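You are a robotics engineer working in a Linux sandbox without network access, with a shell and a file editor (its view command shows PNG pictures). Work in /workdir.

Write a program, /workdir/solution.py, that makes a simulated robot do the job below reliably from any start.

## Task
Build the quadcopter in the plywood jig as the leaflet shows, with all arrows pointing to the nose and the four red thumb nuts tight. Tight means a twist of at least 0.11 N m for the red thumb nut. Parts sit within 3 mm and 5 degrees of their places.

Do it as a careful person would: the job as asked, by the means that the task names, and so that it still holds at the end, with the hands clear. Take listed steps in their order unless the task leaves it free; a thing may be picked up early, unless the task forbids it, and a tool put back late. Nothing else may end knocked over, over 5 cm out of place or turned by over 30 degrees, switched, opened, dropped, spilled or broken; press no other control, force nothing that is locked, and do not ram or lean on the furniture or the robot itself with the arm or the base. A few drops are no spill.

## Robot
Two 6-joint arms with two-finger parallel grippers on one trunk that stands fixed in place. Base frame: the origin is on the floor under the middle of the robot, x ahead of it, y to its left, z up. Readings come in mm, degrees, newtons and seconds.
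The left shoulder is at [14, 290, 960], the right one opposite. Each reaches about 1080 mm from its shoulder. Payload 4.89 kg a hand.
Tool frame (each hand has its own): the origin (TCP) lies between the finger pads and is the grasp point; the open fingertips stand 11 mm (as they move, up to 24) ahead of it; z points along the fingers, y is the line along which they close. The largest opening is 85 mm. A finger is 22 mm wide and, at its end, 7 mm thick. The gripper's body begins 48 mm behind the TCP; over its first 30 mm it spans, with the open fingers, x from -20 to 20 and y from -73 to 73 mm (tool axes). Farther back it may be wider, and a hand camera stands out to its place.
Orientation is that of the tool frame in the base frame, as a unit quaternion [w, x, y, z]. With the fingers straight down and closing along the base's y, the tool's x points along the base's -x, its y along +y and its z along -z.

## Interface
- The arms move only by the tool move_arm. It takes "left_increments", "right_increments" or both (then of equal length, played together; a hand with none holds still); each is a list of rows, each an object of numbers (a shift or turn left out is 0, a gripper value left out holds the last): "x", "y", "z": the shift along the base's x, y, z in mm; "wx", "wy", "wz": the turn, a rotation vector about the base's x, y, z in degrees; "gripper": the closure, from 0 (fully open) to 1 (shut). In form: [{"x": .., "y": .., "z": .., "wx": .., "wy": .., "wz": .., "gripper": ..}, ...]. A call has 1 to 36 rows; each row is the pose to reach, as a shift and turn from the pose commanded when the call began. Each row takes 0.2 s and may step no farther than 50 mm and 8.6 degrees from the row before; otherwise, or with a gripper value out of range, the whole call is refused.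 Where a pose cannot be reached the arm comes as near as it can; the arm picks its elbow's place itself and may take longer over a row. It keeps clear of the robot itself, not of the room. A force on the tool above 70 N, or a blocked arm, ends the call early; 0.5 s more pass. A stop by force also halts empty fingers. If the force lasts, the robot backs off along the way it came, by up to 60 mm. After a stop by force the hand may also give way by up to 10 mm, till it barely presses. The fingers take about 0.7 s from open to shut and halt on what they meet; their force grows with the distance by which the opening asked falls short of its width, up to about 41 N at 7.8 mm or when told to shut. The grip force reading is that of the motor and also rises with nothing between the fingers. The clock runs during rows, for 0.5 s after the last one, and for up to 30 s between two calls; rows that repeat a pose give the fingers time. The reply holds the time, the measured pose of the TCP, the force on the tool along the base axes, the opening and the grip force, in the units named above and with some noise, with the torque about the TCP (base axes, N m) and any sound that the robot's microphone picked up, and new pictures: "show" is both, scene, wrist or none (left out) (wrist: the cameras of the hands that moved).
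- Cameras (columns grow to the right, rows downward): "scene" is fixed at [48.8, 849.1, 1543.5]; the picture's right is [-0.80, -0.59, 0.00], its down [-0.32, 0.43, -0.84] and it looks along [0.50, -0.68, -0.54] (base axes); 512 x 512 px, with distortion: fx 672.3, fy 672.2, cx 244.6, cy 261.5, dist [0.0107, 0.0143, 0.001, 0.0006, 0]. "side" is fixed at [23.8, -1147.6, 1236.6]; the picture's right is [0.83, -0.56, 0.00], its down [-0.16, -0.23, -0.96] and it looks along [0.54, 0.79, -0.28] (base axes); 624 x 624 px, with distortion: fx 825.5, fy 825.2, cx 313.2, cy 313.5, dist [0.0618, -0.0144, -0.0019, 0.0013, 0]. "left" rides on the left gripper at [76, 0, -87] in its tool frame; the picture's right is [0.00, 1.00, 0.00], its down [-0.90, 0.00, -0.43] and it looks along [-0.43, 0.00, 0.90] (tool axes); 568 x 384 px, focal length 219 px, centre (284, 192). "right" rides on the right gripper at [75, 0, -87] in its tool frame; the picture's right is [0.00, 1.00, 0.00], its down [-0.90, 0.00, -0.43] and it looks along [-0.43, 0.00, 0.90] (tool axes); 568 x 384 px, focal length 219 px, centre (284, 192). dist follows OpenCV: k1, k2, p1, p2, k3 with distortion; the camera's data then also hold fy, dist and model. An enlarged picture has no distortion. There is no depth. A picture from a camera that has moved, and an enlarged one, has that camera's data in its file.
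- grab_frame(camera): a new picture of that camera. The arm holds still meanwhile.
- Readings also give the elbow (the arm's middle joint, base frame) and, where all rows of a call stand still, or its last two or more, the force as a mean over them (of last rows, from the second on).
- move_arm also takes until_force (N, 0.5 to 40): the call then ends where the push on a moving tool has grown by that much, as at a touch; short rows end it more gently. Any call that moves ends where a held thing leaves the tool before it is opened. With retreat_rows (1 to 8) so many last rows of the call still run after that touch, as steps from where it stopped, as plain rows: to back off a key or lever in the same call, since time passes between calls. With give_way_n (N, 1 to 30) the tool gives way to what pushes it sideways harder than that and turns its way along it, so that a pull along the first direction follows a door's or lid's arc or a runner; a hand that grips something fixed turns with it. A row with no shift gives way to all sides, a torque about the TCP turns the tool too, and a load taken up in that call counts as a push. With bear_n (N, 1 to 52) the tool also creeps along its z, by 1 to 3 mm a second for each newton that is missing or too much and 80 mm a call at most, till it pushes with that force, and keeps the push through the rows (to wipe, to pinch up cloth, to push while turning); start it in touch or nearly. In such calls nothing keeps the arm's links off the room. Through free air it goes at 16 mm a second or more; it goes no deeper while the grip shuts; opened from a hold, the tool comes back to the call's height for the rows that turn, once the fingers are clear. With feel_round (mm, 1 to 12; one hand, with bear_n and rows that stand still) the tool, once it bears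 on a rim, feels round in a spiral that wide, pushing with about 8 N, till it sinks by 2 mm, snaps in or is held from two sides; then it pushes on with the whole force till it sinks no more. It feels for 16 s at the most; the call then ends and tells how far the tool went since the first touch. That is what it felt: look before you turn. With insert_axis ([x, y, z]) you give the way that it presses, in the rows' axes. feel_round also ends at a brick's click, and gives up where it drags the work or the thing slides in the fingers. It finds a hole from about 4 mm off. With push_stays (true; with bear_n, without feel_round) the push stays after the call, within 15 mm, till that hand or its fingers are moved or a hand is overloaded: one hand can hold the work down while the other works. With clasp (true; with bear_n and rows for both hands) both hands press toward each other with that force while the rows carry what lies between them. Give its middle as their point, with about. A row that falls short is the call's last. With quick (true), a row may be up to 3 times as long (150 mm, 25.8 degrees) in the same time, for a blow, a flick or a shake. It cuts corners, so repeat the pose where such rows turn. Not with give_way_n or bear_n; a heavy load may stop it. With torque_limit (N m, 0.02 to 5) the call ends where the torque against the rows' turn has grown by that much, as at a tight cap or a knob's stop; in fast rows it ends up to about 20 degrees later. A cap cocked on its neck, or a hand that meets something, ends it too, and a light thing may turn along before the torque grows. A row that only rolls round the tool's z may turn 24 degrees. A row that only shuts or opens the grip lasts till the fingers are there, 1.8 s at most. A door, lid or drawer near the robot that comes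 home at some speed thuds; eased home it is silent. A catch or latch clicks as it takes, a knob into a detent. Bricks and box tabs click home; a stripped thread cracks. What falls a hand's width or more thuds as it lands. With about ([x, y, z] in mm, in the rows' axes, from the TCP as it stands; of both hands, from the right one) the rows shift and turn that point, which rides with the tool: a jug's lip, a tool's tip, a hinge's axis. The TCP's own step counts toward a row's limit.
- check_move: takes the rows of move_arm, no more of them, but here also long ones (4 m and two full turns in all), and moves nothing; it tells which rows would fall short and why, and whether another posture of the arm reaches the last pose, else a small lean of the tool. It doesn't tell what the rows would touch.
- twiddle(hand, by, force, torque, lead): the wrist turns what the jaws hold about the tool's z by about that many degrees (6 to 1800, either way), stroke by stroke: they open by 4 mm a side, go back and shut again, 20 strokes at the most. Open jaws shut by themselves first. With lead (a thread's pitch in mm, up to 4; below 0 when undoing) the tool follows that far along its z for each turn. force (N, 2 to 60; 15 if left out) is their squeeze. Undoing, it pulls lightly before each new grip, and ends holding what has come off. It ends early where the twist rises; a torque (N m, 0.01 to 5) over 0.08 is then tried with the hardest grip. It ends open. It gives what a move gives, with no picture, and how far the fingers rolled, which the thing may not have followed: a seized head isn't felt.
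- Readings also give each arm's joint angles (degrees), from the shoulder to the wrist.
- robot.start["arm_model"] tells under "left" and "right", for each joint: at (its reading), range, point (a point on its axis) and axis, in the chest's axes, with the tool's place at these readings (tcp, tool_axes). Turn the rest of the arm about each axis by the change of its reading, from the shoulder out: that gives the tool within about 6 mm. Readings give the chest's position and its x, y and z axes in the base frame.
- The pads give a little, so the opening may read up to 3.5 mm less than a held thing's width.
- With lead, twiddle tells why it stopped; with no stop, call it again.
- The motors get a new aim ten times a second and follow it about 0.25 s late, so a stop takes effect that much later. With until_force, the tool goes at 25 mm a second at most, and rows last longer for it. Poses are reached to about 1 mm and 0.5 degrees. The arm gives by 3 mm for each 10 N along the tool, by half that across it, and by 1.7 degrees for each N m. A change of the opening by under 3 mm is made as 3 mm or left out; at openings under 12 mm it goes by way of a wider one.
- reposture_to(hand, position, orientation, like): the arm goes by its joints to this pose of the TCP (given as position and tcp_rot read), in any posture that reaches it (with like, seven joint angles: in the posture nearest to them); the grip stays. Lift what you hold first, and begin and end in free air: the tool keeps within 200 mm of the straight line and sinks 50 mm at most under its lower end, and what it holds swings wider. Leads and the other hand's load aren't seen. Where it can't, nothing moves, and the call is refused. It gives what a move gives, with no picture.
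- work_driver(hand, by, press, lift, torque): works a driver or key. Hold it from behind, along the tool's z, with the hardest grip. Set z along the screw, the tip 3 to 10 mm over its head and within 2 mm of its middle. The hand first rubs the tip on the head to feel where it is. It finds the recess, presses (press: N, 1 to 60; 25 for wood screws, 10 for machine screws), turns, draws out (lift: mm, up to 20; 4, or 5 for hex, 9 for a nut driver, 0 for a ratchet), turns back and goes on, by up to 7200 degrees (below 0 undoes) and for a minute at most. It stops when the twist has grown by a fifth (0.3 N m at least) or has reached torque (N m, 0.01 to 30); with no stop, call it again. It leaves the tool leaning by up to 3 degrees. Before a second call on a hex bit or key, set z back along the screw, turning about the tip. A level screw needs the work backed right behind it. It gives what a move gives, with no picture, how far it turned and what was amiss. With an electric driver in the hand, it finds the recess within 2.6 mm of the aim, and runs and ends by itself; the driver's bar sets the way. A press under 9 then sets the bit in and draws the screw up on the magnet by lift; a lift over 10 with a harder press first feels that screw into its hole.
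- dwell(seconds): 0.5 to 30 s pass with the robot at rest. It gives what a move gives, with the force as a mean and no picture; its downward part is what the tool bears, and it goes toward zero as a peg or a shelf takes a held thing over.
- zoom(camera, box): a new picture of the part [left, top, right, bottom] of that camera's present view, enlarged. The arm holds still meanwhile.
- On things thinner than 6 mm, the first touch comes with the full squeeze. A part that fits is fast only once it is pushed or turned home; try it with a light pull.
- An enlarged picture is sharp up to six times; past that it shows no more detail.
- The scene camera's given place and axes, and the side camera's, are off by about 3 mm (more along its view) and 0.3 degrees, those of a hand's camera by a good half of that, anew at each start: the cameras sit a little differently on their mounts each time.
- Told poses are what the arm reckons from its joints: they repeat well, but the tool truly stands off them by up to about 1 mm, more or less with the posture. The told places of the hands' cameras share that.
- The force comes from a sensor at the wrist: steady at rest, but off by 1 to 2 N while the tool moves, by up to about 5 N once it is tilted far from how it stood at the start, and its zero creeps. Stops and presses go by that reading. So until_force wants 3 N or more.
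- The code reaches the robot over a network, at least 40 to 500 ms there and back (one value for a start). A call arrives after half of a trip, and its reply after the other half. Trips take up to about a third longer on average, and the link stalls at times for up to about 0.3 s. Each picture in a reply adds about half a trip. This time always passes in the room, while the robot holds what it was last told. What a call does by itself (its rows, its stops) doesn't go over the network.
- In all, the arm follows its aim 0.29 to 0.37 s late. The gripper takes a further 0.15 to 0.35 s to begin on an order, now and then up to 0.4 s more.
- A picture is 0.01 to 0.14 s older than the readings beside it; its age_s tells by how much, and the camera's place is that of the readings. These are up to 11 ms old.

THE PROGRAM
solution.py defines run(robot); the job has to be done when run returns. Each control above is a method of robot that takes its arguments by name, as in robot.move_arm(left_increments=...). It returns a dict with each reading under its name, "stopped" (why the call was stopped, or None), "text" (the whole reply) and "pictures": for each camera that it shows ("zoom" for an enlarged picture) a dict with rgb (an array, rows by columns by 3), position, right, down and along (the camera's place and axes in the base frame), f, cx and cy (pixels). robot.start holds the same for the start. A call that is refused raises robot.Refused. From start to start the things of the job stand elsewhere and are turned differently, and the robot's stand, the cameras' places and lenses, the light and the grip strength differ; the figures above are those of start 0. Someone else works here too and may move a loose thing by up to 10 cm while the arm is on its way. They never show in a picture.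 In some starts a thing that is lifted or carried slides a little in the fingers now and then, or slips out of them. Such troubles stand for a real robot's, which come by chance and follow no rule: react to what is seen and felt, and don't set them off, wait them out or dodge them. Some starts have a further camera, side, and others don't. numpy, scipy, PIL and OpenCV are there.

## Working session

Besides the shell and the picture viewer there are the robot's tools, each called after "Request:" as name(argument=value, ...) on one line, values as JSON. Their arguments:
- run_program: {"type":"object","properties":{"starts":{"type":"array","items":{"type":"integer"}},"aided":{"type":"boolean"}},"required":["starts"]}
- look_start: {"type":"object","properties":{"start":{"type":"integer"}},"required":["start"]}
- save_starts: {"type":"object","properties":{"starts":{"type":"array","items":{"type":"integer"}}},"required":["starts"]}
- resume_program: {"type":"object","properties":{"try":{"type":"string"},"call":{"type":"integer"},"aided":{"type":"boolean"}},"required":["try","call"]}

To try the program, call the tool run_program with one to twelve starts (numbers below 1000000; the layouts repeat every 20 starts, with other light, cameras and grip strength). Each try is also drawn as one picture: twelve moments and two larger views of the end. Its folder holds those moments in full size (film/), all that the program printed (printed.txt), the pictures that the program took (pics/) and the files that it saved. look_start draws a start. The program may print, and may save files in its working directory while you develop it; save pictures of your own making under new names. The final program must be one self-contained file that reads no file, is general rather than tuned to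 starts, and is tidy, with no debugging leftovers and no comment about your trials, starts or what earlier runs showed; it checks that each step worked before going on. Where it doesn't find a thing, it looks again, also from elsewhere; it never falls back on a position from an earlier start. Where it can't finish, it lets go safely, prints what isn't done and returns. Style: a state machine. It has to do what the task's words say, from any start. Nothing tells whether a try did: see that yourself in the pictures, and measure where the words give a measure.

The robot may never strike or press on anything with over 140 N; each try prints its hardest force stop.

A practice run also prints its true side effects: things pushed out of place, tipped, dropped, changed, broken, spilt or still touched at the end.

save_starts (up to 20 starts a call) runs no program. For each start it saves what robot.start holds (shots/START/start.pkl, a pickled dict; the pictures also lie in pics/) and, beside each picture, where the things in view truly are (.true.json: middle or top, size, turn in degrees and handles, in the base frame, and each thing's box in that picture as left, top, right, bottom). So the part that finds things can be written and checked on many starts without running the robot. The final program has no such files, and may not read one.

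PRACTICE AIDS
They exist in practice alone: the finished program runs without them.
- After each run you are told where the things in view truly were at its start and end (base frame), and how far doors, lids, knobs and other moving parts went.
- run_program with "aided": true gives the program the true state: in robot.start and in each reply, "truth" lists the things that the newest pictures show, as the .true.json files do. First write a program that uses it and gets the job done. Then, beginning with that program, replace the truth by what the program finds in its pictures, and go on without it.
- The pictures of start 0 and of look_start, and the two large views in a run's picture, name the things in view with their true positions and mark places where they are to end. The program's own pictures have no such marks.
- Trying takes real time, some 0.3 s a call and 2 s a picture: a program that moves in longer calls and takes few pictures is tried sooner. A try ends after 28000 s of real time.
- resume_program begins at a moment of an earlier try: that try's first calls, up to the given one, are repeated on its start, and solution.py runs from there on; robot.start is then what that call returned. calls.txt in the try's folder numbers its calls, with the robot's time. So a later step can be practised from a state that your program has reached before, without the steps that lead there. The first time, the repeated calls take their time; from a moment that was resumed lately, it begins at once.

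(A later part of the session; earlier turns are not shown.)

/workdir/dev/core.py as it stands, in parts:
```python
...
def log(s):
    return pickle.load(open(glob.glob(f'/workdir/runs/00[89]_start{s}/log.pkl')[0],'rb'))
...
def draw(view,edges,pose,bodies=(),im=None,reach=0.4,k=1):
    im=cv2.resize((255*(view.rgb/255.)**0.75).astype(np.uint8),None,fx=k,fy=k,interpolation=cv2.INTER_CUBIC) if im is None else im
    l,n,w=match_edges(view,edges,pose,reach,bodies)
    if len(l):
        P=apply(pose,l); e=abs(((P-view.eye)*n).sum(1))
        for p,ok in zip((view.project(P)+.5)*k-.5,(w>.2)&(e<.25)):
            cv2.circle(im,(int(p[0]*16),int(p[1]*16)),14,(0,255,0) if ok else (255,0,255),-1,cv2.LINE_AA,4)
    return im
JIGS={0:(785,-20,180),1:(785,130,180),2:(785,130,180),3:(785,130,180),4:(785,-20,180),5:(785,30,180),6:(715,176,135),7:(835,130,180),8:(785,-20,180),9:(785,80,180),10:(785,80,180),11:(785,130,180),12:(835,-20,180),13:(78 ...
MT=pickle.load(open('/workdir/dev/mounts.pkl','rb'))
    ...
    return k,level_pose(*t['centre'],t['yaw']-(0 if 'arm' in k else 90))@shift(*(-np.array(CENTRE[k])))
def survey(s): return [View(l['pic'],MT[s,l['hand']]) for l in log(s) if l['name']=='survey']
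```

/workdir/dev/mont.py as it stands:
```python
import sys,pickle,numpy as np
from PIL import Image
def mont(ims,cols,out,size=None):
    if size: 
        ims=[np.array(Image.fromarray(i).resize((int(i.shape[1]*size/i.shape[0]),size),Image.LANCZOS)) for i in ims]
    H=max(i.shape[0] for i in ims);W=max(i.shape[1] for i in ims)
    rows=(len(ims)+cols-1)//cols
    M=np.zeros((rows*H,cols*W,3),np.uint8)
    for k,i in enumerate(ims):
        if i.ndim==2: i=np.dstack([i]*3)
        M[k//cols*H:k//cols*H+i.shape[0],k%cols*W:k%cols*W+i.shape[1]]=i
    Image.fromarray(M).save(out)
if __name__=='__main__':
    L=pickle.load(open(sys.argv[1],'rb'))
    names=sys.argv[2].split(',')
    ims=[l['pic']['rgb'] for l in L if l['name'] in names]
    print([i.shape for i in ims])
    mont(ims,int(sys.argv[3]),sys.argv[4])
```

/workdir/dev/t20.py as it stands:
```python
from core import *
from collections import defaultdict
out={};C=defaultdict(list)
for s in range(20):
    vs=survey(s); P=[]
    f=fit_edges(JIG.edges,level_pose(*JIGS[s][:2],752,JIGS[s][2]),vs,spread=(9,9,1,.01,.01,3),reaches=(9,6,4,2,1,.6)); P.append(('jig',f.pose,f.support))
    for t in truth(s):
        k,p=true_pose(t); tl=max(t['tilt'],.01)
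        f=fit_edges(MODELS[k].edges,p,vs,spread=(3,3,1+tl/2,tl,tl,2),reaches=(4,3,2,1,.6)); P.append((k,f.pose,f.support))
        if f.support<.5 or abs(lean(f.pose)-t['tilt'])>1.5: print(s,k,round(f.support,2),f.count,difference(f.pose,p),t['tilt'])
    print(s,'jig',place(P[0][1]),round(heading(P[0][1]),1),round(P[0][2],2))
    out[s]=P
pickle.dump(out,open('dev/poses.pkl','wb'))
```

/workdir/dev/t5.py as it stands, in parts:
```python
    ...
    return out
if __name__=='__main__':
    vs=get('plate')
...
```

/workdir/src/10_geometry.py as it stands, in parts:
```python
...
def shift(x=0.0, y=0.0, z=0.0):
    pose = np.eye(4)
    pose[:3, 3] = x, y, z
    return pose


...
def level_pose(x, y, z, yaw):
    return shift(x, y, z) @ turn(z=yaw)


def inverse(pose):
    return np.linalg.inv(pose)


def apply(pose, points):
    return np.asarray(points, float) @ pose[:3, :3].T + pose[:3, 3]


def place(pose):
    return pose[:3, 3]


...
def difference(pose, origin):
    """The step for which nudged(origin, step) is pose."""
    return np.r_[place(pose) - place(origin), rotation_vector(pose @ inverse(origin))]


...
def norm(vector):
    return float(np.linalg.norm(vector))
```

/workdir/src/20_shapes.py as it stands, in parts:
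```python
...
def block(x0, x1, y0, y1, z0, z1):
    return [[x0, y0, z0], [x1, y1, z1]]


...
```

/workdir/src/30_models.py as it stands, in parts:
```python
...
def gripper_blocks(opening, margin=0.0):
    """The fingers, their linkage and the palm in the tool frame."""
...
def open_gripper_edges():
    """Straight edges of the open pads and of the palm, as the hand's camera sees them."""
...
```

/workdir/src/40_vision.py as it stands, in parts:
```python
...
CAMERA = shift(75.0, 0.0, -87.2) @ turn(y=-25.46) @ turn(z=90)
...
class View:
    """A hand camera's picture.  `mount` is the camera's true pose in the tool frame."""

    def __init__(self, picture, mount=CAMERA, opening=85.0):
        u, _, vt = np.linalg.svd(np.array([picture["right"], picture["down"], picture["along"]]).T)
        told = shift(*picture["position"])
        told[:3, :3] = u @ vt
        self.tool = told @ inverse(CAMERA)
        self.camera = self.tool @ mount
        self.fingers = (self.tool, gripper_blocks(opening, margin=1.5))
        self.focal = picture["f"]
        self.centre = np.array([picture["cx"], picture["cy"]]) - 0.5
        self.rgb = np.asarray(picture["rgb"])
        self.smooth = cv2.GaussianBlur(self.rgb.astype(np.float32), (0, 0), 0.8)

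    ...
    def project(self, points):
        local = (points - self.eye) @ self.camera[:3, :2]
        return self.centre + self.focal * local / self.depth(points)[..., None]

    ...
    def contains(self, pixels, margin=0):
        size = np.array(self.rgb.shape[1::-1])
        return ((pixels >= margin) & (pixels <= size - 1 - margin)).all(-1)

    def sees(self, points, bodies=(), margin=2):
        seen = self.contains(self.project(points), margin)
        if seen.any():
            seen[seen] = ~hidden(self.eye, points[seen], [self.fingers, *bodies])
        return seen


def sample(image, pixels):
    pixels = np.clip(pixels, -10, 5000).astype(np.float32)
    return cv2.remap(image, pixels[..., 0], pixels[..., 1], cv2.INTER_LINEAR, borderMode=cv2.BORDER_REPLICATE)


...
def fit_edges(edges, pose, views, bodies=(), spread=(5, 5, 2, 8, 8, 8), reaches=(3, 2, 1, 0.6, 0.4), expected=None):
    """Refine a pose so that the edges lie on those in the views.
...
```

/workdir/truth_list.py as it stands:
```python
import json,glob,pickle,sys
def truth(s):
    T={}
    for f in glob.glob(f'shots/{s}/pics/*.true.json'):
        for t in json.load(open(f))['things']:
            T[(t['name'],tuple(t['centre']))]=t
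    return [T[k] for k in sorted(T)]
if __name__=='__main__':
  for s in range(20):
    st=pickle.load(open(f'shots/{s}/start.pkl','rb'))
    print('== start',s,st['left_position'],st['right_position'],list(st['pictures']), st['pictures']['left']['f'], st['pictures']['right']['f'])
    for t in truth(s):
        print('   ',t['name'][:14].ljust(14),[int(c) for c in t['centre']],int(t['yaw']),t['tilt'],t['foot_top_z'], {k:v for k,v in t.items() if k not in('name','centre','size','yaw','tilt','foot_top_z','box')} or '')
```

```bash
cd /workdir; cat > dev/t21.py <<'E'
from core import *
G=open_gripper_edges()
def gv(s,h):
    vs=[View(l['pic']) for l in log(s) if l['name']=='grip' and l['hand']==h]
    for v in vs: v.fingers=(shift(z=-1e4),[block(0,1,0,1,0,1)])
    return vs
vs=gv(18,'left')
f=fit_edges(G,vs[0].tool,vs,spread=(3,3,3,.4,.4,.4),reaches=(3,2,1,.6,.4,.3,.2))
print(difference(inverse(f.pose)@vs[0].camera,CAMERA),f.support,difference(MT[18,'left'],CAMERA))
sv=survey(18); P=pickle.load(open('dev/poses.pkl','rb'))[18]
for i in range(0,14,2):
    f2=fit_edges(JIG.edges,P[0][1],sv[i:i+2],spread=(9,9,.01,.01,.01,3),reaches=(6,4,2,1,.6)); print(place(f2.pose),f2.support,f2.count,place(sv[i].tool))
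mont([draw(v,G,f.pose,reach=.15) for v in vs]+[sv[0].rgb,sv[6].rgb],2,'v/a.png')
E
python dev/t21.py; cat runs/009_start18/calls.txt | head -22 | tr '\n' ';'
```

```text
[ 1.75  0.74  1.22  0.07  0.06 -0.09] 0.4583333333333333 [ 1.4   0.55  0.8  -0.07  0.41 -0.06]
[781.17  79.49 754.71] 0.8690476190476191 168 [715.26 306.1  972.85]
[781.32  79.39 754.71] 1.0 160 [854.38 305.98 972.97]
[780.64  79.   754.71] 1.0 164 [855.14  86.99 973.53]
[780.45  79.48 754.71] 0.9131944444444444 288 [714.97  86.59 973.46]
[785.85  78.54 754.71] 0.6736111111111112 144 [ 715.59 -193.3   972.88]
[785.95  79.59 754.71] 0.90625 96 [ 855.99 -193.73  972.88]
[784.88  77.34 754.71] 1.0 69 [ 955.62 -214.16  994.93]
1 2.3 s move_arm;2 4.1 s move_arm;3 4.5 s grab_frame;4 6.8 s move_arm;5 7.1 s zoom;6 7.7 s zoom;7 9.9 s move_arm;8 10.3 s zoom;9 10.9 s zoom;10 14.3 s move_arm;11 14.6 s zoom;12 15.2 s zoom;13 18.3 s move_arm;14 18.7 s zoom;15 19.3 s zoom;16 21.1 s move_arm;17 21.5 s zoom;18 22.1 s zoom;19 25.7 s move_arm;20 28.7 s move_arm;21 29.1 s zoom;22 29.6 s zoom;
```

View /workdir/v/a.png

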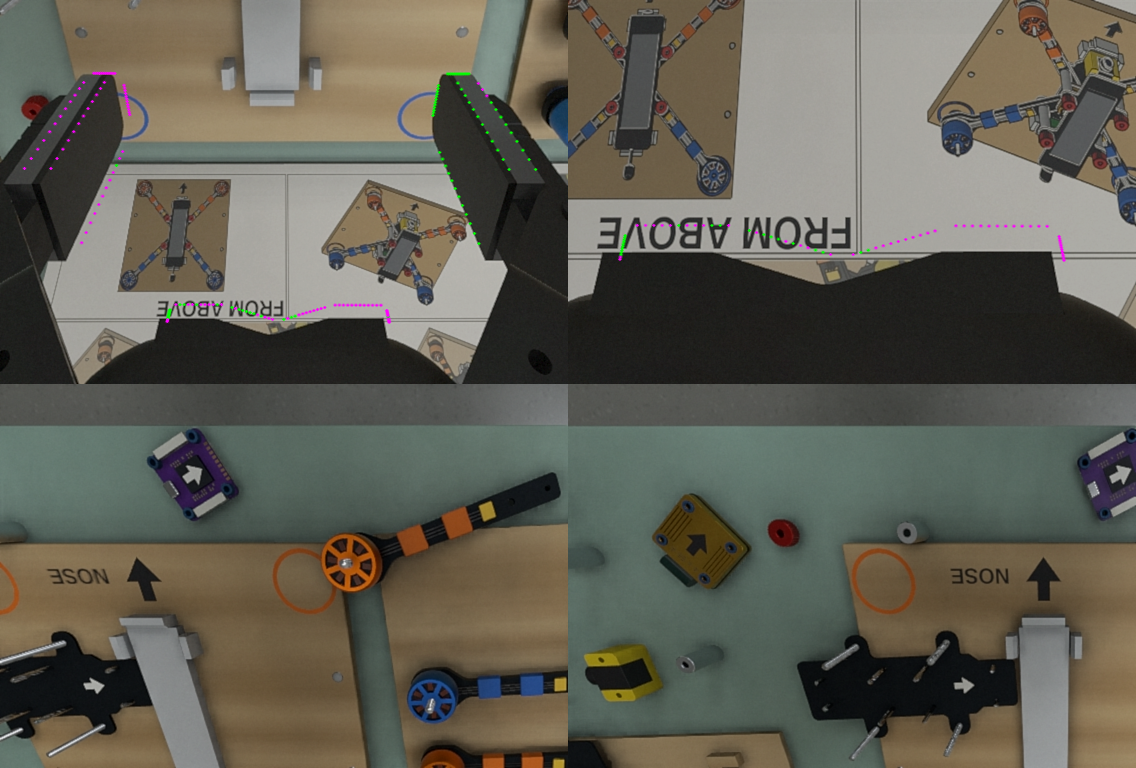

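```bash
cd /workdir; python - <<'E'
s=open('src/40_vision.py').read()
s=s.replace('''    def __init__(self, picture, mount=CAMERA, opening=85.0):''','''    def __init__(self, picture, mount=CAMERA, opening=None):''')
s=s.replace('''        self.fingers = (self.tool, gripper_blocks(opening, margin=1.5))''','''        self.fingers = [] if opening is None else [(self.tool, gripper_blocks(opening, margin=1.5))]''')
s=s.replace("[self.fingers, *bodies]","[*self.fingers, *bodies]")
s+='''
def camera_mount(pictures):
    """The camera's pose on the hand from pictures of the open fingers, or None."""
    views, edges = [View(picture) for picture in pictures], open_gripper_edges()
    tool = views[0].tool
    fits = []
    for guess in sorted(itertools.product((0, -3, 3), repeat=3), key=norm):
        fits.append(fit_edges(edges, tool @ shift(*guess), views, spread=(3, 3, 3, 0.3, 0.3, 0.3),
                              reaches=(3, 2, 1, 0.6, 0.3, 0.2), expected=tool))
        if fits[-1].support > 0.93:
            break
    best = max(fits, key=lambda fit: fit.support)
    return inverse(best.pose) @ views[0].camera if best.support > 0.8 else None

'''
open('src/40_vision.py','w').write(s)
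s=open('dev/core.py').read()
s=s.replace("View(l['pic'],MT[s,l['hand']])","View(l['pic'],MT[s,l['hand']],85)")
open('dev/core.py','w').write(s)
E
cat > dev/t22.py <<'E'
from core import *
for s in range(20):
    L=log(s)
    for h in('left','right'):
        t=time.time(); m=camera_mount([l['pic'] for l in L if l['name']=='grip' and l['hand']==h])
        d=difference(m,MT[s,h])
        if abs(d).max()>.15 or time.time()-t>.3: print(s,h,d,difference(m,CAMERA),round(time.time()-t,2))
        MT[s,h]=m
pickle.dump(MT,open('dev/mounts.pkl','wb'))
E
python dev/t22.py; python dev/t20.py | grep -v "spacer\|nut\|jig"
cat > dev/t23.py <<'E'
from core import *
from collections import defaultdict
PO=pickle.load(open('dev/poses.pkl','rb')); C=defaultdict(list); MM=dict(MODELS,jig=JIG)
for s in range(20):
    vs=survey(s); P=PO[s]; J=P[0][1]
    for i,v in enumerate(vs):
        # table reference: green-ish mode
        px=v.smooth[::6,::6].reshape(-1,3); g=px[(px[:,1]>px[:,0]*1.04)&(px[:,1]>px[:,2]*.97)&(px[:,1]<px[:,0]*1.6)&(px[:,1]>60)]
        if len(g)<300: continue
        ref=np.median(g,0); C['ref',s].append(ref)
        for j,(k,p,sup) in enumerate(P):
            bodies=[(q,MM[kk].blocks) for jj,(kk,q,_) in enumerate(P) if jj!=j and kk!='jig']
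            for c,pts in MM[k].looks:
                if c[0]=='-': continue
                W=apply(p,pts); ok=v.sees(W,bodies)
                if ok.mean()>.7: C[k,c].append(np.r_[np.median(sample(v.smooth,v.project(W[ok])[None])[0],0),ref,s])
for s in range(20): r=np.array(C['ref',s]); print(s,r[:4].mean(0).round(0),r[:4].std(0).round(0),r[-3:].mean(0).round(0),r[-3:].std(0).round(0))
pickle.dump(dict(C),open('dev/colours.pkl','wb'))
for k,v in C.items():
    if k[0]=='ref': continue
    v=np.array(v); q=np.log((v[:,:3]+4)/(v[:,3:6]+4)); f=np.c_[q[:,0]-q[:,1],q[:,2]-q[:,1],np.log((v[:,:3].max(1)+4)/(v[:,4]+4))]
    print(str(k).ljust(34),len(v),' r-g',np.percentile(f[:,0],[1,50,99]),' b-g',np.percentile(f[:,1],[1,50,99]),' max',np.percentile(f[:,2],[1,50,99]))
E
python dev/t23.py
```

```text
1 left [-0.07  0.1  -0.05  0.01  0.04  0.06] [ 1.81  0.41 -1.84 -0.07  0.02 -0.17] 0.39
1 right [-0.02  0.03 -0.   -0.    0.02  0.02] [ 1.37  2.5   1.36  0.01 -0.05 -0.09] 0.4
4 right [-0.4  -0.03 -0.18  0.13  0.3  -0.13] [-1.81  1.34 -1.05 -0.04 -0.05 -0.01] 0.02
5 left [ 0.02  0.18  0.06  0.08 -0.03  0.03] [ 1.24  1.38 -0.75  0.    0.03  0.05] 0.38
7 left [-0.06  0.24 -0.07  0.09  0.04  0.07] [ 1.67  0.05 -1.44 -0.14  0.06 -0.01] 0.02
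8 left [-0.05 -0.24 -0.13 -0.08  0.06 -0.08] [-1.4   0.13 -0.9   0.07 -0.03  0.07] 0.02
9 right [ 0.23  0.05  0.3   0.02 -0.19  0.03] [ 2.38 -0.52  1.16 -0.13 -0.01 -0.16] 0.22
10 left [-0.02  0.05 -0.32  0.08  0.09  0.  ] [-0.3   1.76  0.98 -0.11  0.09  0.09] 0.22
10 right [-0.13  0.24 -0.08  0.04  0.11  0.11] [-1.03 -0.58 -1.85  0.   -0.07 -0.01] 0.02
11 right [ 0.03  0.02 -0.01  0.05 -0.01 -0.02] [-0.89 -0.98  0.2  -0.12 -0.01 -0.01] 0.39
12 right [-0.24 -0.17 -0.1  -0.04  0.16 -0.11] [-0.3  -1.15  0.75  0.22 -0.06  0.18] 0.02
14 left [ 0.17 -0.14  0.09 -0.04 -0.11 -0.04] [ 0.14 -0.91  1.57 -0.01  0.05  0.04] 0.02
14 right [ 0.04  0.19  0.03  0.05 -0.02  0.07] [ 0.8  -0.65  0.56  0.04 -0.11 -0.07] 0.02
15 left [-0.38 -0.1  -0.33 -0.05  0.26 -0.01] [-1.37 -0.76 -0.07  0.08 -0.05 -0.06] 0.02
3 speed controller 0.39 752 [-0.3  -0.06  0.75 -0.    0.    0.16] 0
4 orange arm 0.73 264 [  2.02   0.88 -10.51  -1.81  -4.92   0.08] 8
5 flight controller 0.38 320 [ 0.7  -0.4   1.52  0.    0.    0.32] 0
5 speed controller 0.47 752 [ 0.93 -0.81 -0.3   0.    0.    0.01] 0
8 speed controller 0.08 752 [ 0.25 -0.22 -0.66 -0.    0.   -1.34] 0
11 speed controller 0.44 752 [-0.13  0.09 -0.86 -0.   -0.   -0.46] 0
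18 blue arm 0.31 1111 [-2.04 -0.22 -3.26  0.    0.    0.09] 0
18 flight controller 0.09 457 [ 0.79 -0.57  0.43 -0.   -0.    0.31] 0
18 orange arm 0.32 618 [ 1.08 -0.73 -3.25 -5.46  2.38 -2.81] 5
18 orange arm 0.26 738 [ 2.36 -0.65  3.33 -0.   -0.   -2.61] 0
18 stud plate 0.33 1848 [ 1.42  0.14  1.23  0.   -0.   -0.52] 0
0 [116. 134. 123.] [26. 31. 30.] [113. 128. 116.] [8. 8. 8.]
1 [106. 122. 114.] [16. 19. 19.] [119. 134. 118.] [10. 11. 10.]
2 [105. 122. 112.] [ 7. 10. 12.] [ 97. 115. 108.] [ 8. 14. 11.]
3 [112. 127. 115.] [18. 20. 19.] [104. 117. 108.] [6. 7. 7.]
4 [139. 162. 149.] [14. 16. 18.] [121. 139. 125.] [10. 10. 10.]
5 [ 98. 112.  98.] [16. 18. 16.] [ 95. 116. 105.] [2. 2. 2.]
6 [123. 140. 131.] [18. 20. 21.] [122. 145. 138.] [ 9. 10.  9.]
7 [137. 154. 139.] [23. 25. 25.] [109. 129. 121.] [12. 14. 13.]
8 [119. 139. 127.] [20. 23. 22.] [110. 126. 113.] [6. 7. 6.]
9 [133. 155. 145.] [21. 24. 24.] [126. 148. 131.] [2. 3. 3.]
10 [114. 131. 117.] [23. 27. 25.] [110. 124. 104.] [6. 6. 5.]
11 [136. 153. 134.] [28. 31. 28.] [109. 128. 112.] [5. 5. 4.]
12 [108. 126. 114.] [15. 17. 17.] [77. 90. 79.] [6. 6. 6.]
13 [126. 148. 138.] [24. 27. 27.] [115. 130. 117.] [5. 5. 5.]
14 [108. 124. 113.] [20. 24. 23.] [106. 124. 116.] [7. 8. 8.]
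15 [115. 133. 119.] [12. 13. 13.] [ 96. 114. 104.] [0. 2. 1.]
16 [ 92. 106.  95.] [14. 16. 15.] [106. 121. 107.] [5. 5. 5.]
17 [104. 121. 114.] [16. 19. 20.] [119. 135. 121.] [3. 3. 3.]
18 [ 98. 116. 108.] [16. 19. 19.] [ 96. 116. 106.] [2. 2. 2.]
19 [129. 151. 140.] [20. 25. 23.] [122. 143. 125.] [5. 5. 5.]
('jig', 'wood')                    135  r-g [0.29 0.32 0.37]  b-g [-0.3  -0.24 -0.2 ]  max [-0.1   0.16  0.43]
('jig', 'black')                   81  r-g [0.1  0.15 0.19]  b-g [0.06 0.09 0.12]  max [-1.53 -1.22 -0.91]
('blue arm', 'blue')               280  r-g [-0.67 -0.47 -0.31]  b-g [0.46 0.63 0.68]  max [-0.48  0.02  0.54]
('orange arm', 'orange')           234  r-g [0.45 0.78 0.85]  b-g [-1.49 -0.88 -0.5 ]  max [-0.08  0.33  0.65]
('orange arm', 'black')            84  r-g [-0.04  0.01  0.22]  b-g [-0.04  0.17  0.21]  max [-1.72 -1.39 -1.05]
('orange arm', 'yellow')           95  r-g [0.25 0.33 0.36]  b-g [-1.12 -0.94 -0.73]  max [-0.17  0.36  0.58]
('thumb nut', 'red')               95  r-g [0.92 1.71 1.97]  b-g [-0.12 -0.01  0.08]  max [-0.42 -0.    0.61]
('blue arm', 'black')              97  r-g [-0.02  0.01  0.05]  b-g [0.12 0.17 0.2 ]  max [-1.67 -1.42 -1.14]
('blue arm', 'yellow')             124  r-g [0.25 0.33 0.38]  b-g [-1.15 -1.02 -0.68]  max [-0.28  0.38  0.69]
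('jig', 'white')                   85  r-g [0.12 0.14 0.18]  b-g [0.04 0.09 0.11]  max [0.01 0.33 0.6 ]
('speed controller', 'black')      116  r-g [-0.42  0.13  0.34]  b-g [-0.25  0.02  0.12]  max [-1.53 -1.11 -0.38]
('stud plate', 'black')            118  r-g [-0.03  0.02  0.14]  b-g [0.   0.17 0.2 ]  max [-1.83 -1.47 -0.63]
('stud plate', 'white')            72  r-g [0.01 0.15 0.2 ]  b-g [0.02 0.05 0.17]  max [-1.34  0.39  0.62]
('camera pod', 'yellow')           54  r-g [0.18 0.27 0.29]  b-g [-1.71 -1.41 -1.12]  max [0.06 0.32 0.57]
('camera pod', 'black')            110  r-g [0.01 0.13 0.19]  b-g [0.04 0.09 0.22]  max [-1.58 -1.27 -0.61]
('flight controller', 'purple')    48  r-g [0.29 0.59 0.81]  b-g [0.4  0.87 1.16]  max [-0.67 -0.38 -0.12]
('flight controller', 'white')     103  r-g [0.07 0.15 0.3 ]  b-g [0.01 0.04 0.43]  max [-0.95  0.4   0.61]
('speed controller', 'gold')       47  r-g [0.26 0.4  0.49]  b-g [-1.3  -0.98 -0.63]  max [-0.37  0.07  0.63]
('video transmitter', 'black')     37  r-g [0.06 0.15 0.18]  b-g [0.05 0.08 0.1 ]  max [-1.46 -1.14 -0.98]
('spacer', 'steel')                190  r-g [0.05 0.13 0.18]  b-g [0.02 0.08 0.15]  max [-0.31 -0.05  0.68]
('video transmitter', 'green')     33  r-g [-1.   -0.87 -0.68]  b-g [-0.84 -0.69 -0.58]  max [-0.91 -0.66 -0.25]
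('battery deck', 'black')          43  r-g [-0.1   0.02  0.05]  b-g [0.12 0.17 0.21]  max [-1.71 -1.54 -1.24]
('battery deck', 'grey')           33  r-g [0.06 0.12 0.13]  b-g [0.09 0.13 0.14]  max [-0.38 -0.31 -0.06]Traceback (most recent call last):
  File "/workdir/dev/t22.py", line 6, in <module>
    d=difference(m,MT[s,h])
  File "/workdir/src/10_geometry.py", line 60, in difference
    return np.r_[place(pose) - place(origin), rotation_vector(pose @ inverse(origin))]
                 ~~~~~^^^^^^
  File "/workdir/src/10_geometry.py", line 44, in place
    return pose[:3, 3]
           ~~~~^^^^^^^
TypeError: 'NoneType' object is not subscriptable
```

```bash
cd /workdir; cat > dev/t22.py <<'E'
from core import *
ims=[];G=open_gripper_edges()
for s in range(20):
    L=log(s)
    for h in('left','right'):
        pics=[l['pic'] for l in L if l['name']=='grip' and l['hand']==h]
        m=camera_mount(pics); vs=[View(p) for p in pics]
        f=fit_edges(G,vs[0].camera@inverse(m if m is not None else MT[s,h]),vs,reaches=(.3,.2),spread=(3,3,3,.3,.3,.3))
        if f.support<.9: print(s,h,m is None,f.support,difference(inverse(f.pose)@vs[0].camera,CAMERA)); ims.append(draw(vs[0],G,f.pose,reach=.2))
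        if m is not None: MT[s,h]=m
pickle.dump(MT,open('dev/mounts.pkl','wb')); mont(ims[-6:],3,'v/a.png')
E
python dev/t22.py
```

```text
1 right False 0.8939393939393939 [ 1.39  2.46  1.37  0.03 -0.07 -0.12]
15 right True 0.5833333333333334 [-1.24  0.5   0.85  0.06 -0.13  0.32]
```

View /workdir/v/a.png

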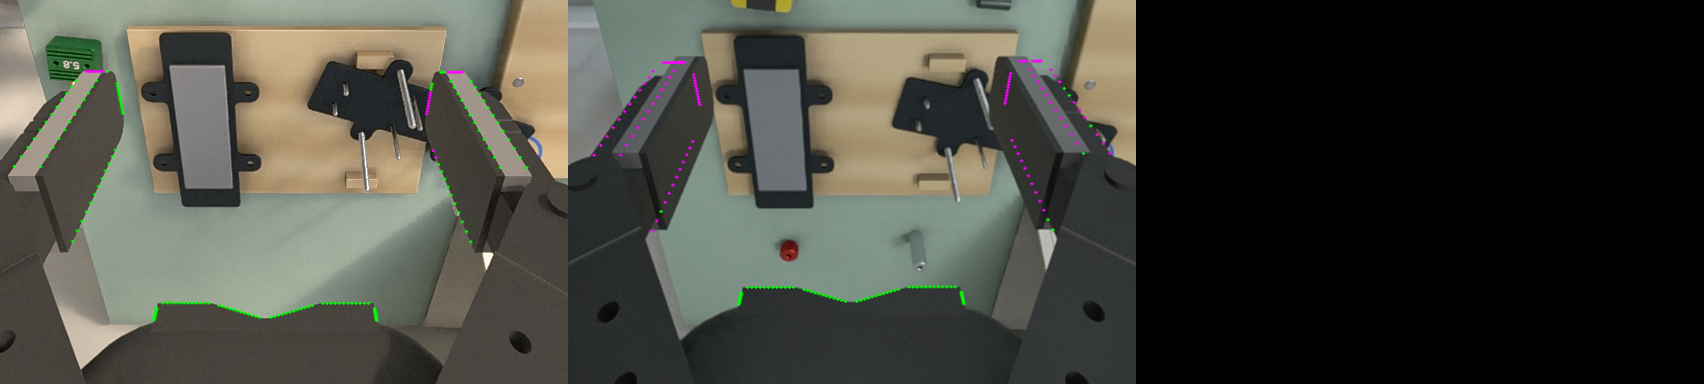

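```bash
cd /workdir; python dev/t20.py >/dev/null; cat > dev/t24.py <<'E'
from core import *
PO=pickle.load(open('dev/poses.pkl','rb'))
def mosaic(vs,J,z=-12,k=.45):
    xs=np.arange(-430,230,1/k); ys=np.arange(-520,560,1/k)
    Y,X=np.meshgrid(ys,xs); P=apply(J,np.dstack([X,Y,X*0+z])); out=np.zeros(X.shape+(3,),np.uint8); best=np.full(X.shape,9.)
    for v in vs:
        uv=v.project(P); d=np.linalg.norm((P-v.eye)[...,:2],axis=2)/300; m=v.contains(uv)&(d<best)
        out[m]=sample(v.rgb,uv)[m]; best[m]=d[m]
    for x in range(-400,201,100): out[int((x+430)*k),::4]=(255,0,255)
    for y in range(-500,501,100): out[::4,int((y+520)*k)]=(255,0,255)
    return out
if __name__=='__main__':
  ims=[]
  for s in (0,1,5,6,7,9,11,12,13,15,17,19):
    im=mosaic(survey(s),PO[s][0][1]); cv2.putText(im,str(s),(5,25),0,.8,(255,255,0),2); ims.append(im)
  mont(ims,4,'v/a.png')
E
python dev/t24.py
```

```text
(no output)
```

View /workdir/v/a.png

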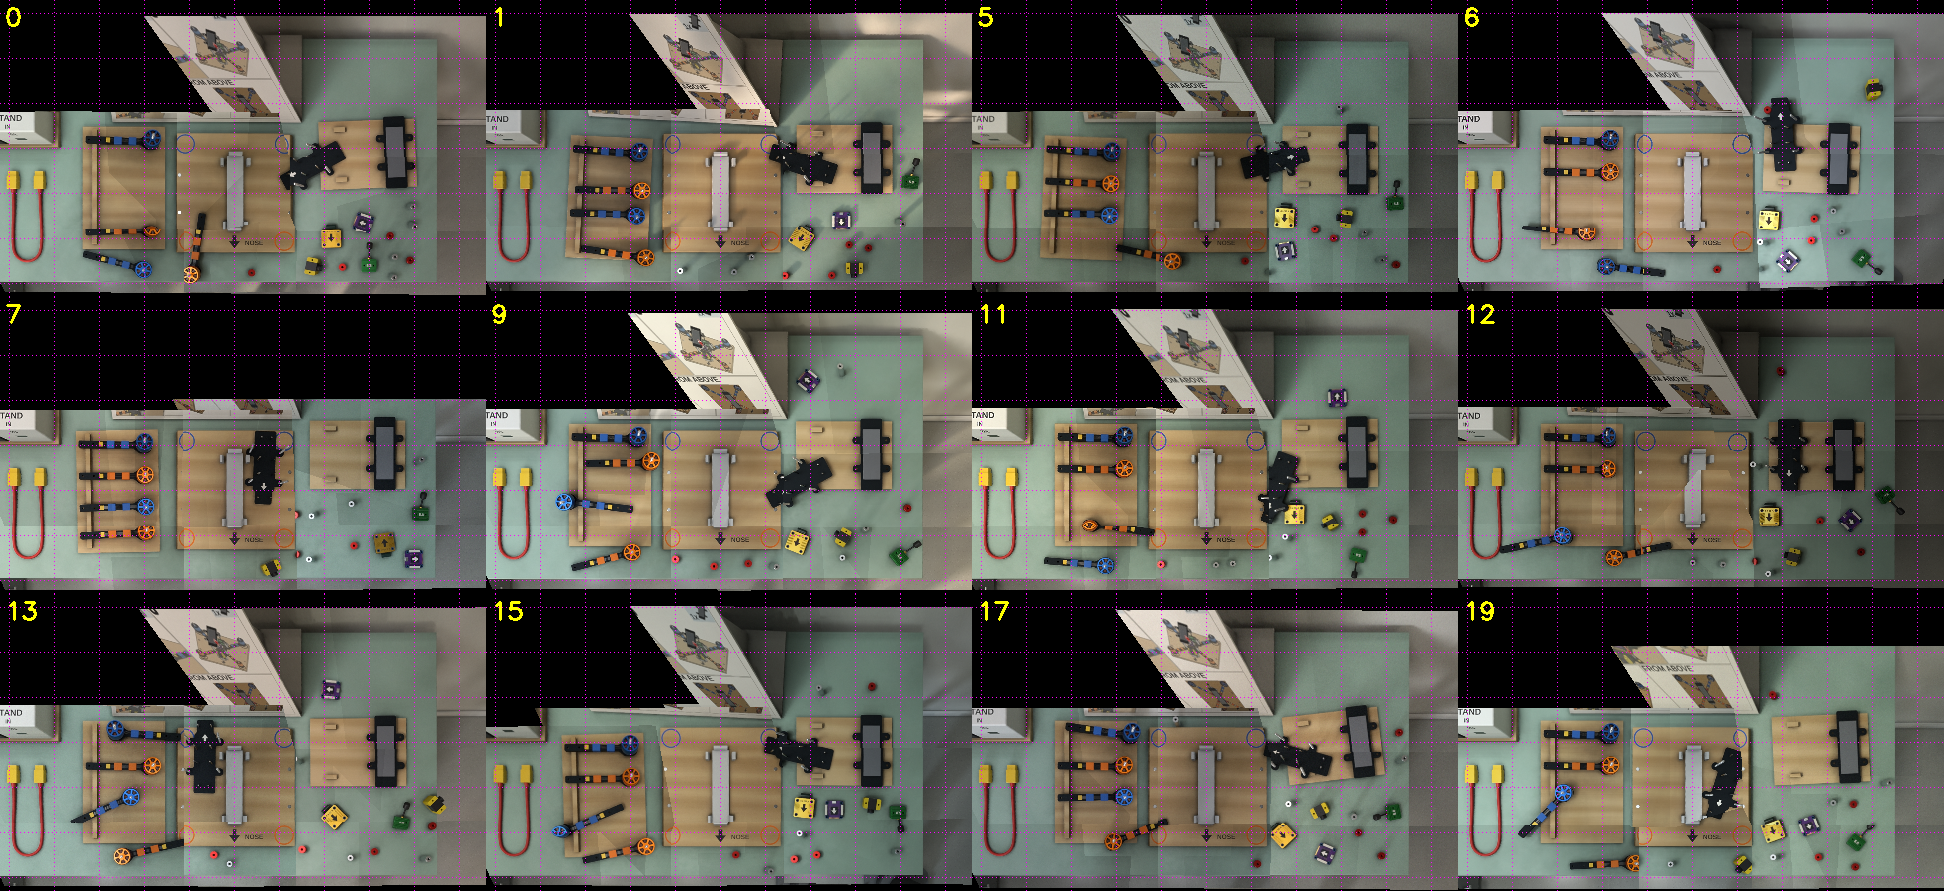

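```bash
cd /workdir; cat > dev/t25.py <<'E'
from core import *
st=pickle.load(open('shots/0/start.pkl','rb'))
print(st.keys())
for h in('left','right'):
    print(h,st['arm_model'][h])
p=st['pictures']['scene']; M=np.array([p['right'],p['down'],p['along']]); c=np.array(p['position'])
def ray(u,v): return np.array([(u-p['cx'])/p['f'],(v-p['cy'])/p['f'],1])@M
r=ray(150,119); print(c+r*(-160-c[1])/r[1]); r=ray(55,333); print(c+r*(742-c[2])/r[2])
for s in range(20):
    st=pickle.load(open(f'shots/{s}/start.pkl','rb')); J=level_pose(*JIGS[s][:2],752,JIGS[s][2])
    print(s,st['chest position'],np.round(st['chest axes'][0],2),apply(inverse(J),st['left_position']).round(0),apply(inverse(J),st['right_position']).round(0),st['left_tcp_rot'],st['right_tcp_rot'],st['right_joint angles'][-1])
E
python dev/t25.py
```

```text
dict_keys(['stopped', 'text', 't', 'left_position', 'left_tcp_rot', 'left_force', 'left_ft_torque', 'left_width', 'left_finger_force', 'left_joint angles', 'left_elbow', 'right_position', 'right_tcp_rot', 'right_force', 'right_ft_torque', 'right_width', 'right_finger_force', 'right_joint angles', 'right_elbow', 'chest position', 'chest axes', 'pictures', 'arm_model'])
left {'at': [19.67, 18.95, 0.0, 79.55, 98.5, 90.01, 19.67], 'range': [[-170.0, 170.0], [-95.0, 112.0], [0.0, 0.0], [2.0, 164.0], [-66.0, 273.0], [-170.0, 170.0], [-175.0, 175.0]], 'point': [[60.0, 420.0, 0.0], [13.6, 290.0, 0.0], [13.6, 290.0, 0.0], [187.6, 367.0, 402.0], [552.7, 236.5, 344.0], [509.9, 116.9, 344.0], [604.1, 83.2, 244.0]], 'axis': [[0.0, 0.0, -1.0], [0.3366, 0.9417, 0.0], [0.0, 0.0, 0.0], [0.3366, 0.9417, 0.0], [-0.3366, -0.9417, 0.0], [0.9417, -0.3366, -0.0001], [0.0, -0.0002, 1.0]], 'slides': [False, False, False, False, False, False, False], 'tcp': [604.1, 83.3, 101.9], 'tool_axes':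 [[-1.0, -0.0001, 0.0], [-0.0001, 1.0, 0.0002], [0.0, 0.0002, -1.0]]}
right {'at': [-21.84, 6.91, 0.0, 99.42, 106.35, 90.0, -21.82], 'range': [[-170.0, 170.0], [-95.0, 112.0], [0.0, 0.0], [2.0, 164.0], [-66.0, 273.0], [-170.0, 170.0], [-175.0, 175.0]], 'point': [[60.0, -420.0, 0.0], [111.4, -291.9, 0.0], [111.4, -291.9, 0.0], [110.1, -432.5, 421.9], [459.3, -572.5, 311.6], [506.5, -454.6, 311.6], [599.4, -491.8, 211.7]], 'axis': [[0.0, 0.0, 1.0], [0.3721, 0.9282, 0.0], [0.0, 0.0, 0.0], [0.3721, 0.9282, 0.0], [-0.3721, -0.9282, 0.0], [-0.9282, 0.3721, -0.0002], [0.0002, 0.0, -1.0]], 'slides': [False, False, False, False, False, False, False], 'tcp': [599.4, -491.8, 69.6], 'tool_axes': [[-1.0, 0.0005, -0.0002], [0.0005, 1.0, 0.0], [0.0002, 0.0, -1.0]]}
[1052.47 -160.   1014.41]
[934.56 256.72 742.  ]
0 [-0.1, 0.0, 960.0] [1. 0. 0.] [ 181. -103.  310.] [186. 472. 278.] [0.0, 0.0, 1.0, 0.0] [0.0, 0.0, 1.0, 0.0] -21.8
1 [0.2, -0.1, 960.0] [1. 0. 0.] [ 125. -182.  307.] [229. 462. 320.] [0.0, 0.0, 1.0, 0.0] [0.001, 0.0, 1.0, 0.0] -5.3
2 [-0.1, -0.0, 959.7] [1. 0. 0.] [ 149. -209.  246.] [168. 402. 298.] [0.0, 0.0, 1.0, 0.0] [0.0, 0.0, 1.0, 0.0] 1.4
3 [0.1, 0.2, 959.9] [1. 0. 0.] [ 142. -123.  268.] [182. 448. 288.] [0.0, 0.0, 1.0, 0.0] [0.0, 0.0, 1.0, 0.0] -3.4
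4 [-0.0, 0.1, 960.0] [1. 0. 0.] [228. -86. 331.] [186. 307. 315.] [0.0, 0.0, 1.0, 0.0] [0.001, 0.0, 1.0, 0.0] -4.4
5 [0.0, 0.1, 960.0] [1. 0. 0.] [ 251. -139.  304.] [222. 367. 283.] [0.0, 0.0, 1.0, 0.0] [-0.001, 0.0, 1.0, 0.0] -5.8
6 [0.2, 0.0, 960.0] [1. 0. 0.] [ 78. -36. 281.] [-184.  399.  269.] [0.0, 0.0, 1.0, 0.0] [0.0, 0.0, 1.0, 0.0] 5.6
7 [0.1, 0.0, 959.9] [1. 0. 0.] [ 228. -171.  302.] [189. 388. 264.] [0.0, 0.0, 1.0, 0.0] [0.0, 0.0, 1.0, 0.0] 2.7
8 [0.2, 0.2, 960.0] [1. 0. 0.] [140. -65. 239.] [248. 395. 298.] [0.0, 0.0, 1.0, 0.0] [0.0, 0.0, 1.0, 0.0] -15.7
9 [-0.1, 0.1, 959.9] [1. 0. 0.] [252. -95. 310.] [201. 353. 275.] [0.001, 0.0, 1.0, -0.001] [0.001, 0.001, 1.0, 0.0] 1.5
10 [-0.2, -0.0, 960.1] [1. 0. 0.] [ 170. -116.  243.] [197. 396. 243.] [0.0, 0.0, 1.0, 0.0] [-0.001, 0.0, 1.0, 0.0] -3.3
11 [-0.1, 0.3, 960.0] [1. 0. 0.] [ 131. -181.  247.] [224. 358. 236.] [0.0, 0.0, 1.0, 0.0] [0.0, 0.0, 1.0, 0.0] 6.4
12 [0.1, 0.1, 959.9] [1. 0. 0.] [ 317. -235.  336.] [303. 254. 249.] [0.001, 0.0, 1.0, 0.0] [-0.001, 0.0, 1.0, 0.0] 1.5
13 [-0.1, 0.0, 960.2] [1. 0. 0.] [ 222. -245.  294.] [191. 326. 332.] [-0.001, 0.002, 1.0, 0.0] [0.0, -0.001, 1.0, 0.0] 4.2
14 [-0.1, 0.1, 960.0] [1. 0. 0.] [ 184. -134.  321.] [242. 448. 246.] [0.0, 0.0, 1.0, 0.0] [0.0, 0.0, 1.0, 0.0] -9.9
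15 [0.0, -0.1, 959.9] [1. 0. 0.] [120. -94. 263.] [-142.  418.  239.] [0.0, 0.0, 1.0, 0.0] [0.0, -0.001, 1.0, 0.0] 8.4
16 [-0.1, 0.0, 960.0] [1. 0. 0.] [ 189. -174.  267.] [126. 366. 318.] [0.0, 0.0, 1.0, 0.0] [0.0, 0.0, 1.0, 0.0] -4.8
17 [-0.1, 0.1, 959.9] [1. 0. 0.] [180. -87. 244.] [138. 436. 276.] [0.0, 0.0, 1.0, 0.0] [0.0, 0.0, 1.0, -0.001] -11.7
18 [0.0, -0.1, 959.8] [1. 0. 0.] [ 104. -176.  266.] [137. 371. 261.] [0.0, 0.0, 1.0, 0.0] [0.0, 0.0, 1.0, 0.0] -0.5
19 [-0.0, -0.1, 960.0] [1. 0. 0.] [ 189. -159.  274.] [254. 323. 310.] [0.0, 0.0, 1.0, 0.0] [0.0, 0.0, 1.0, 0.0] 4.7
```

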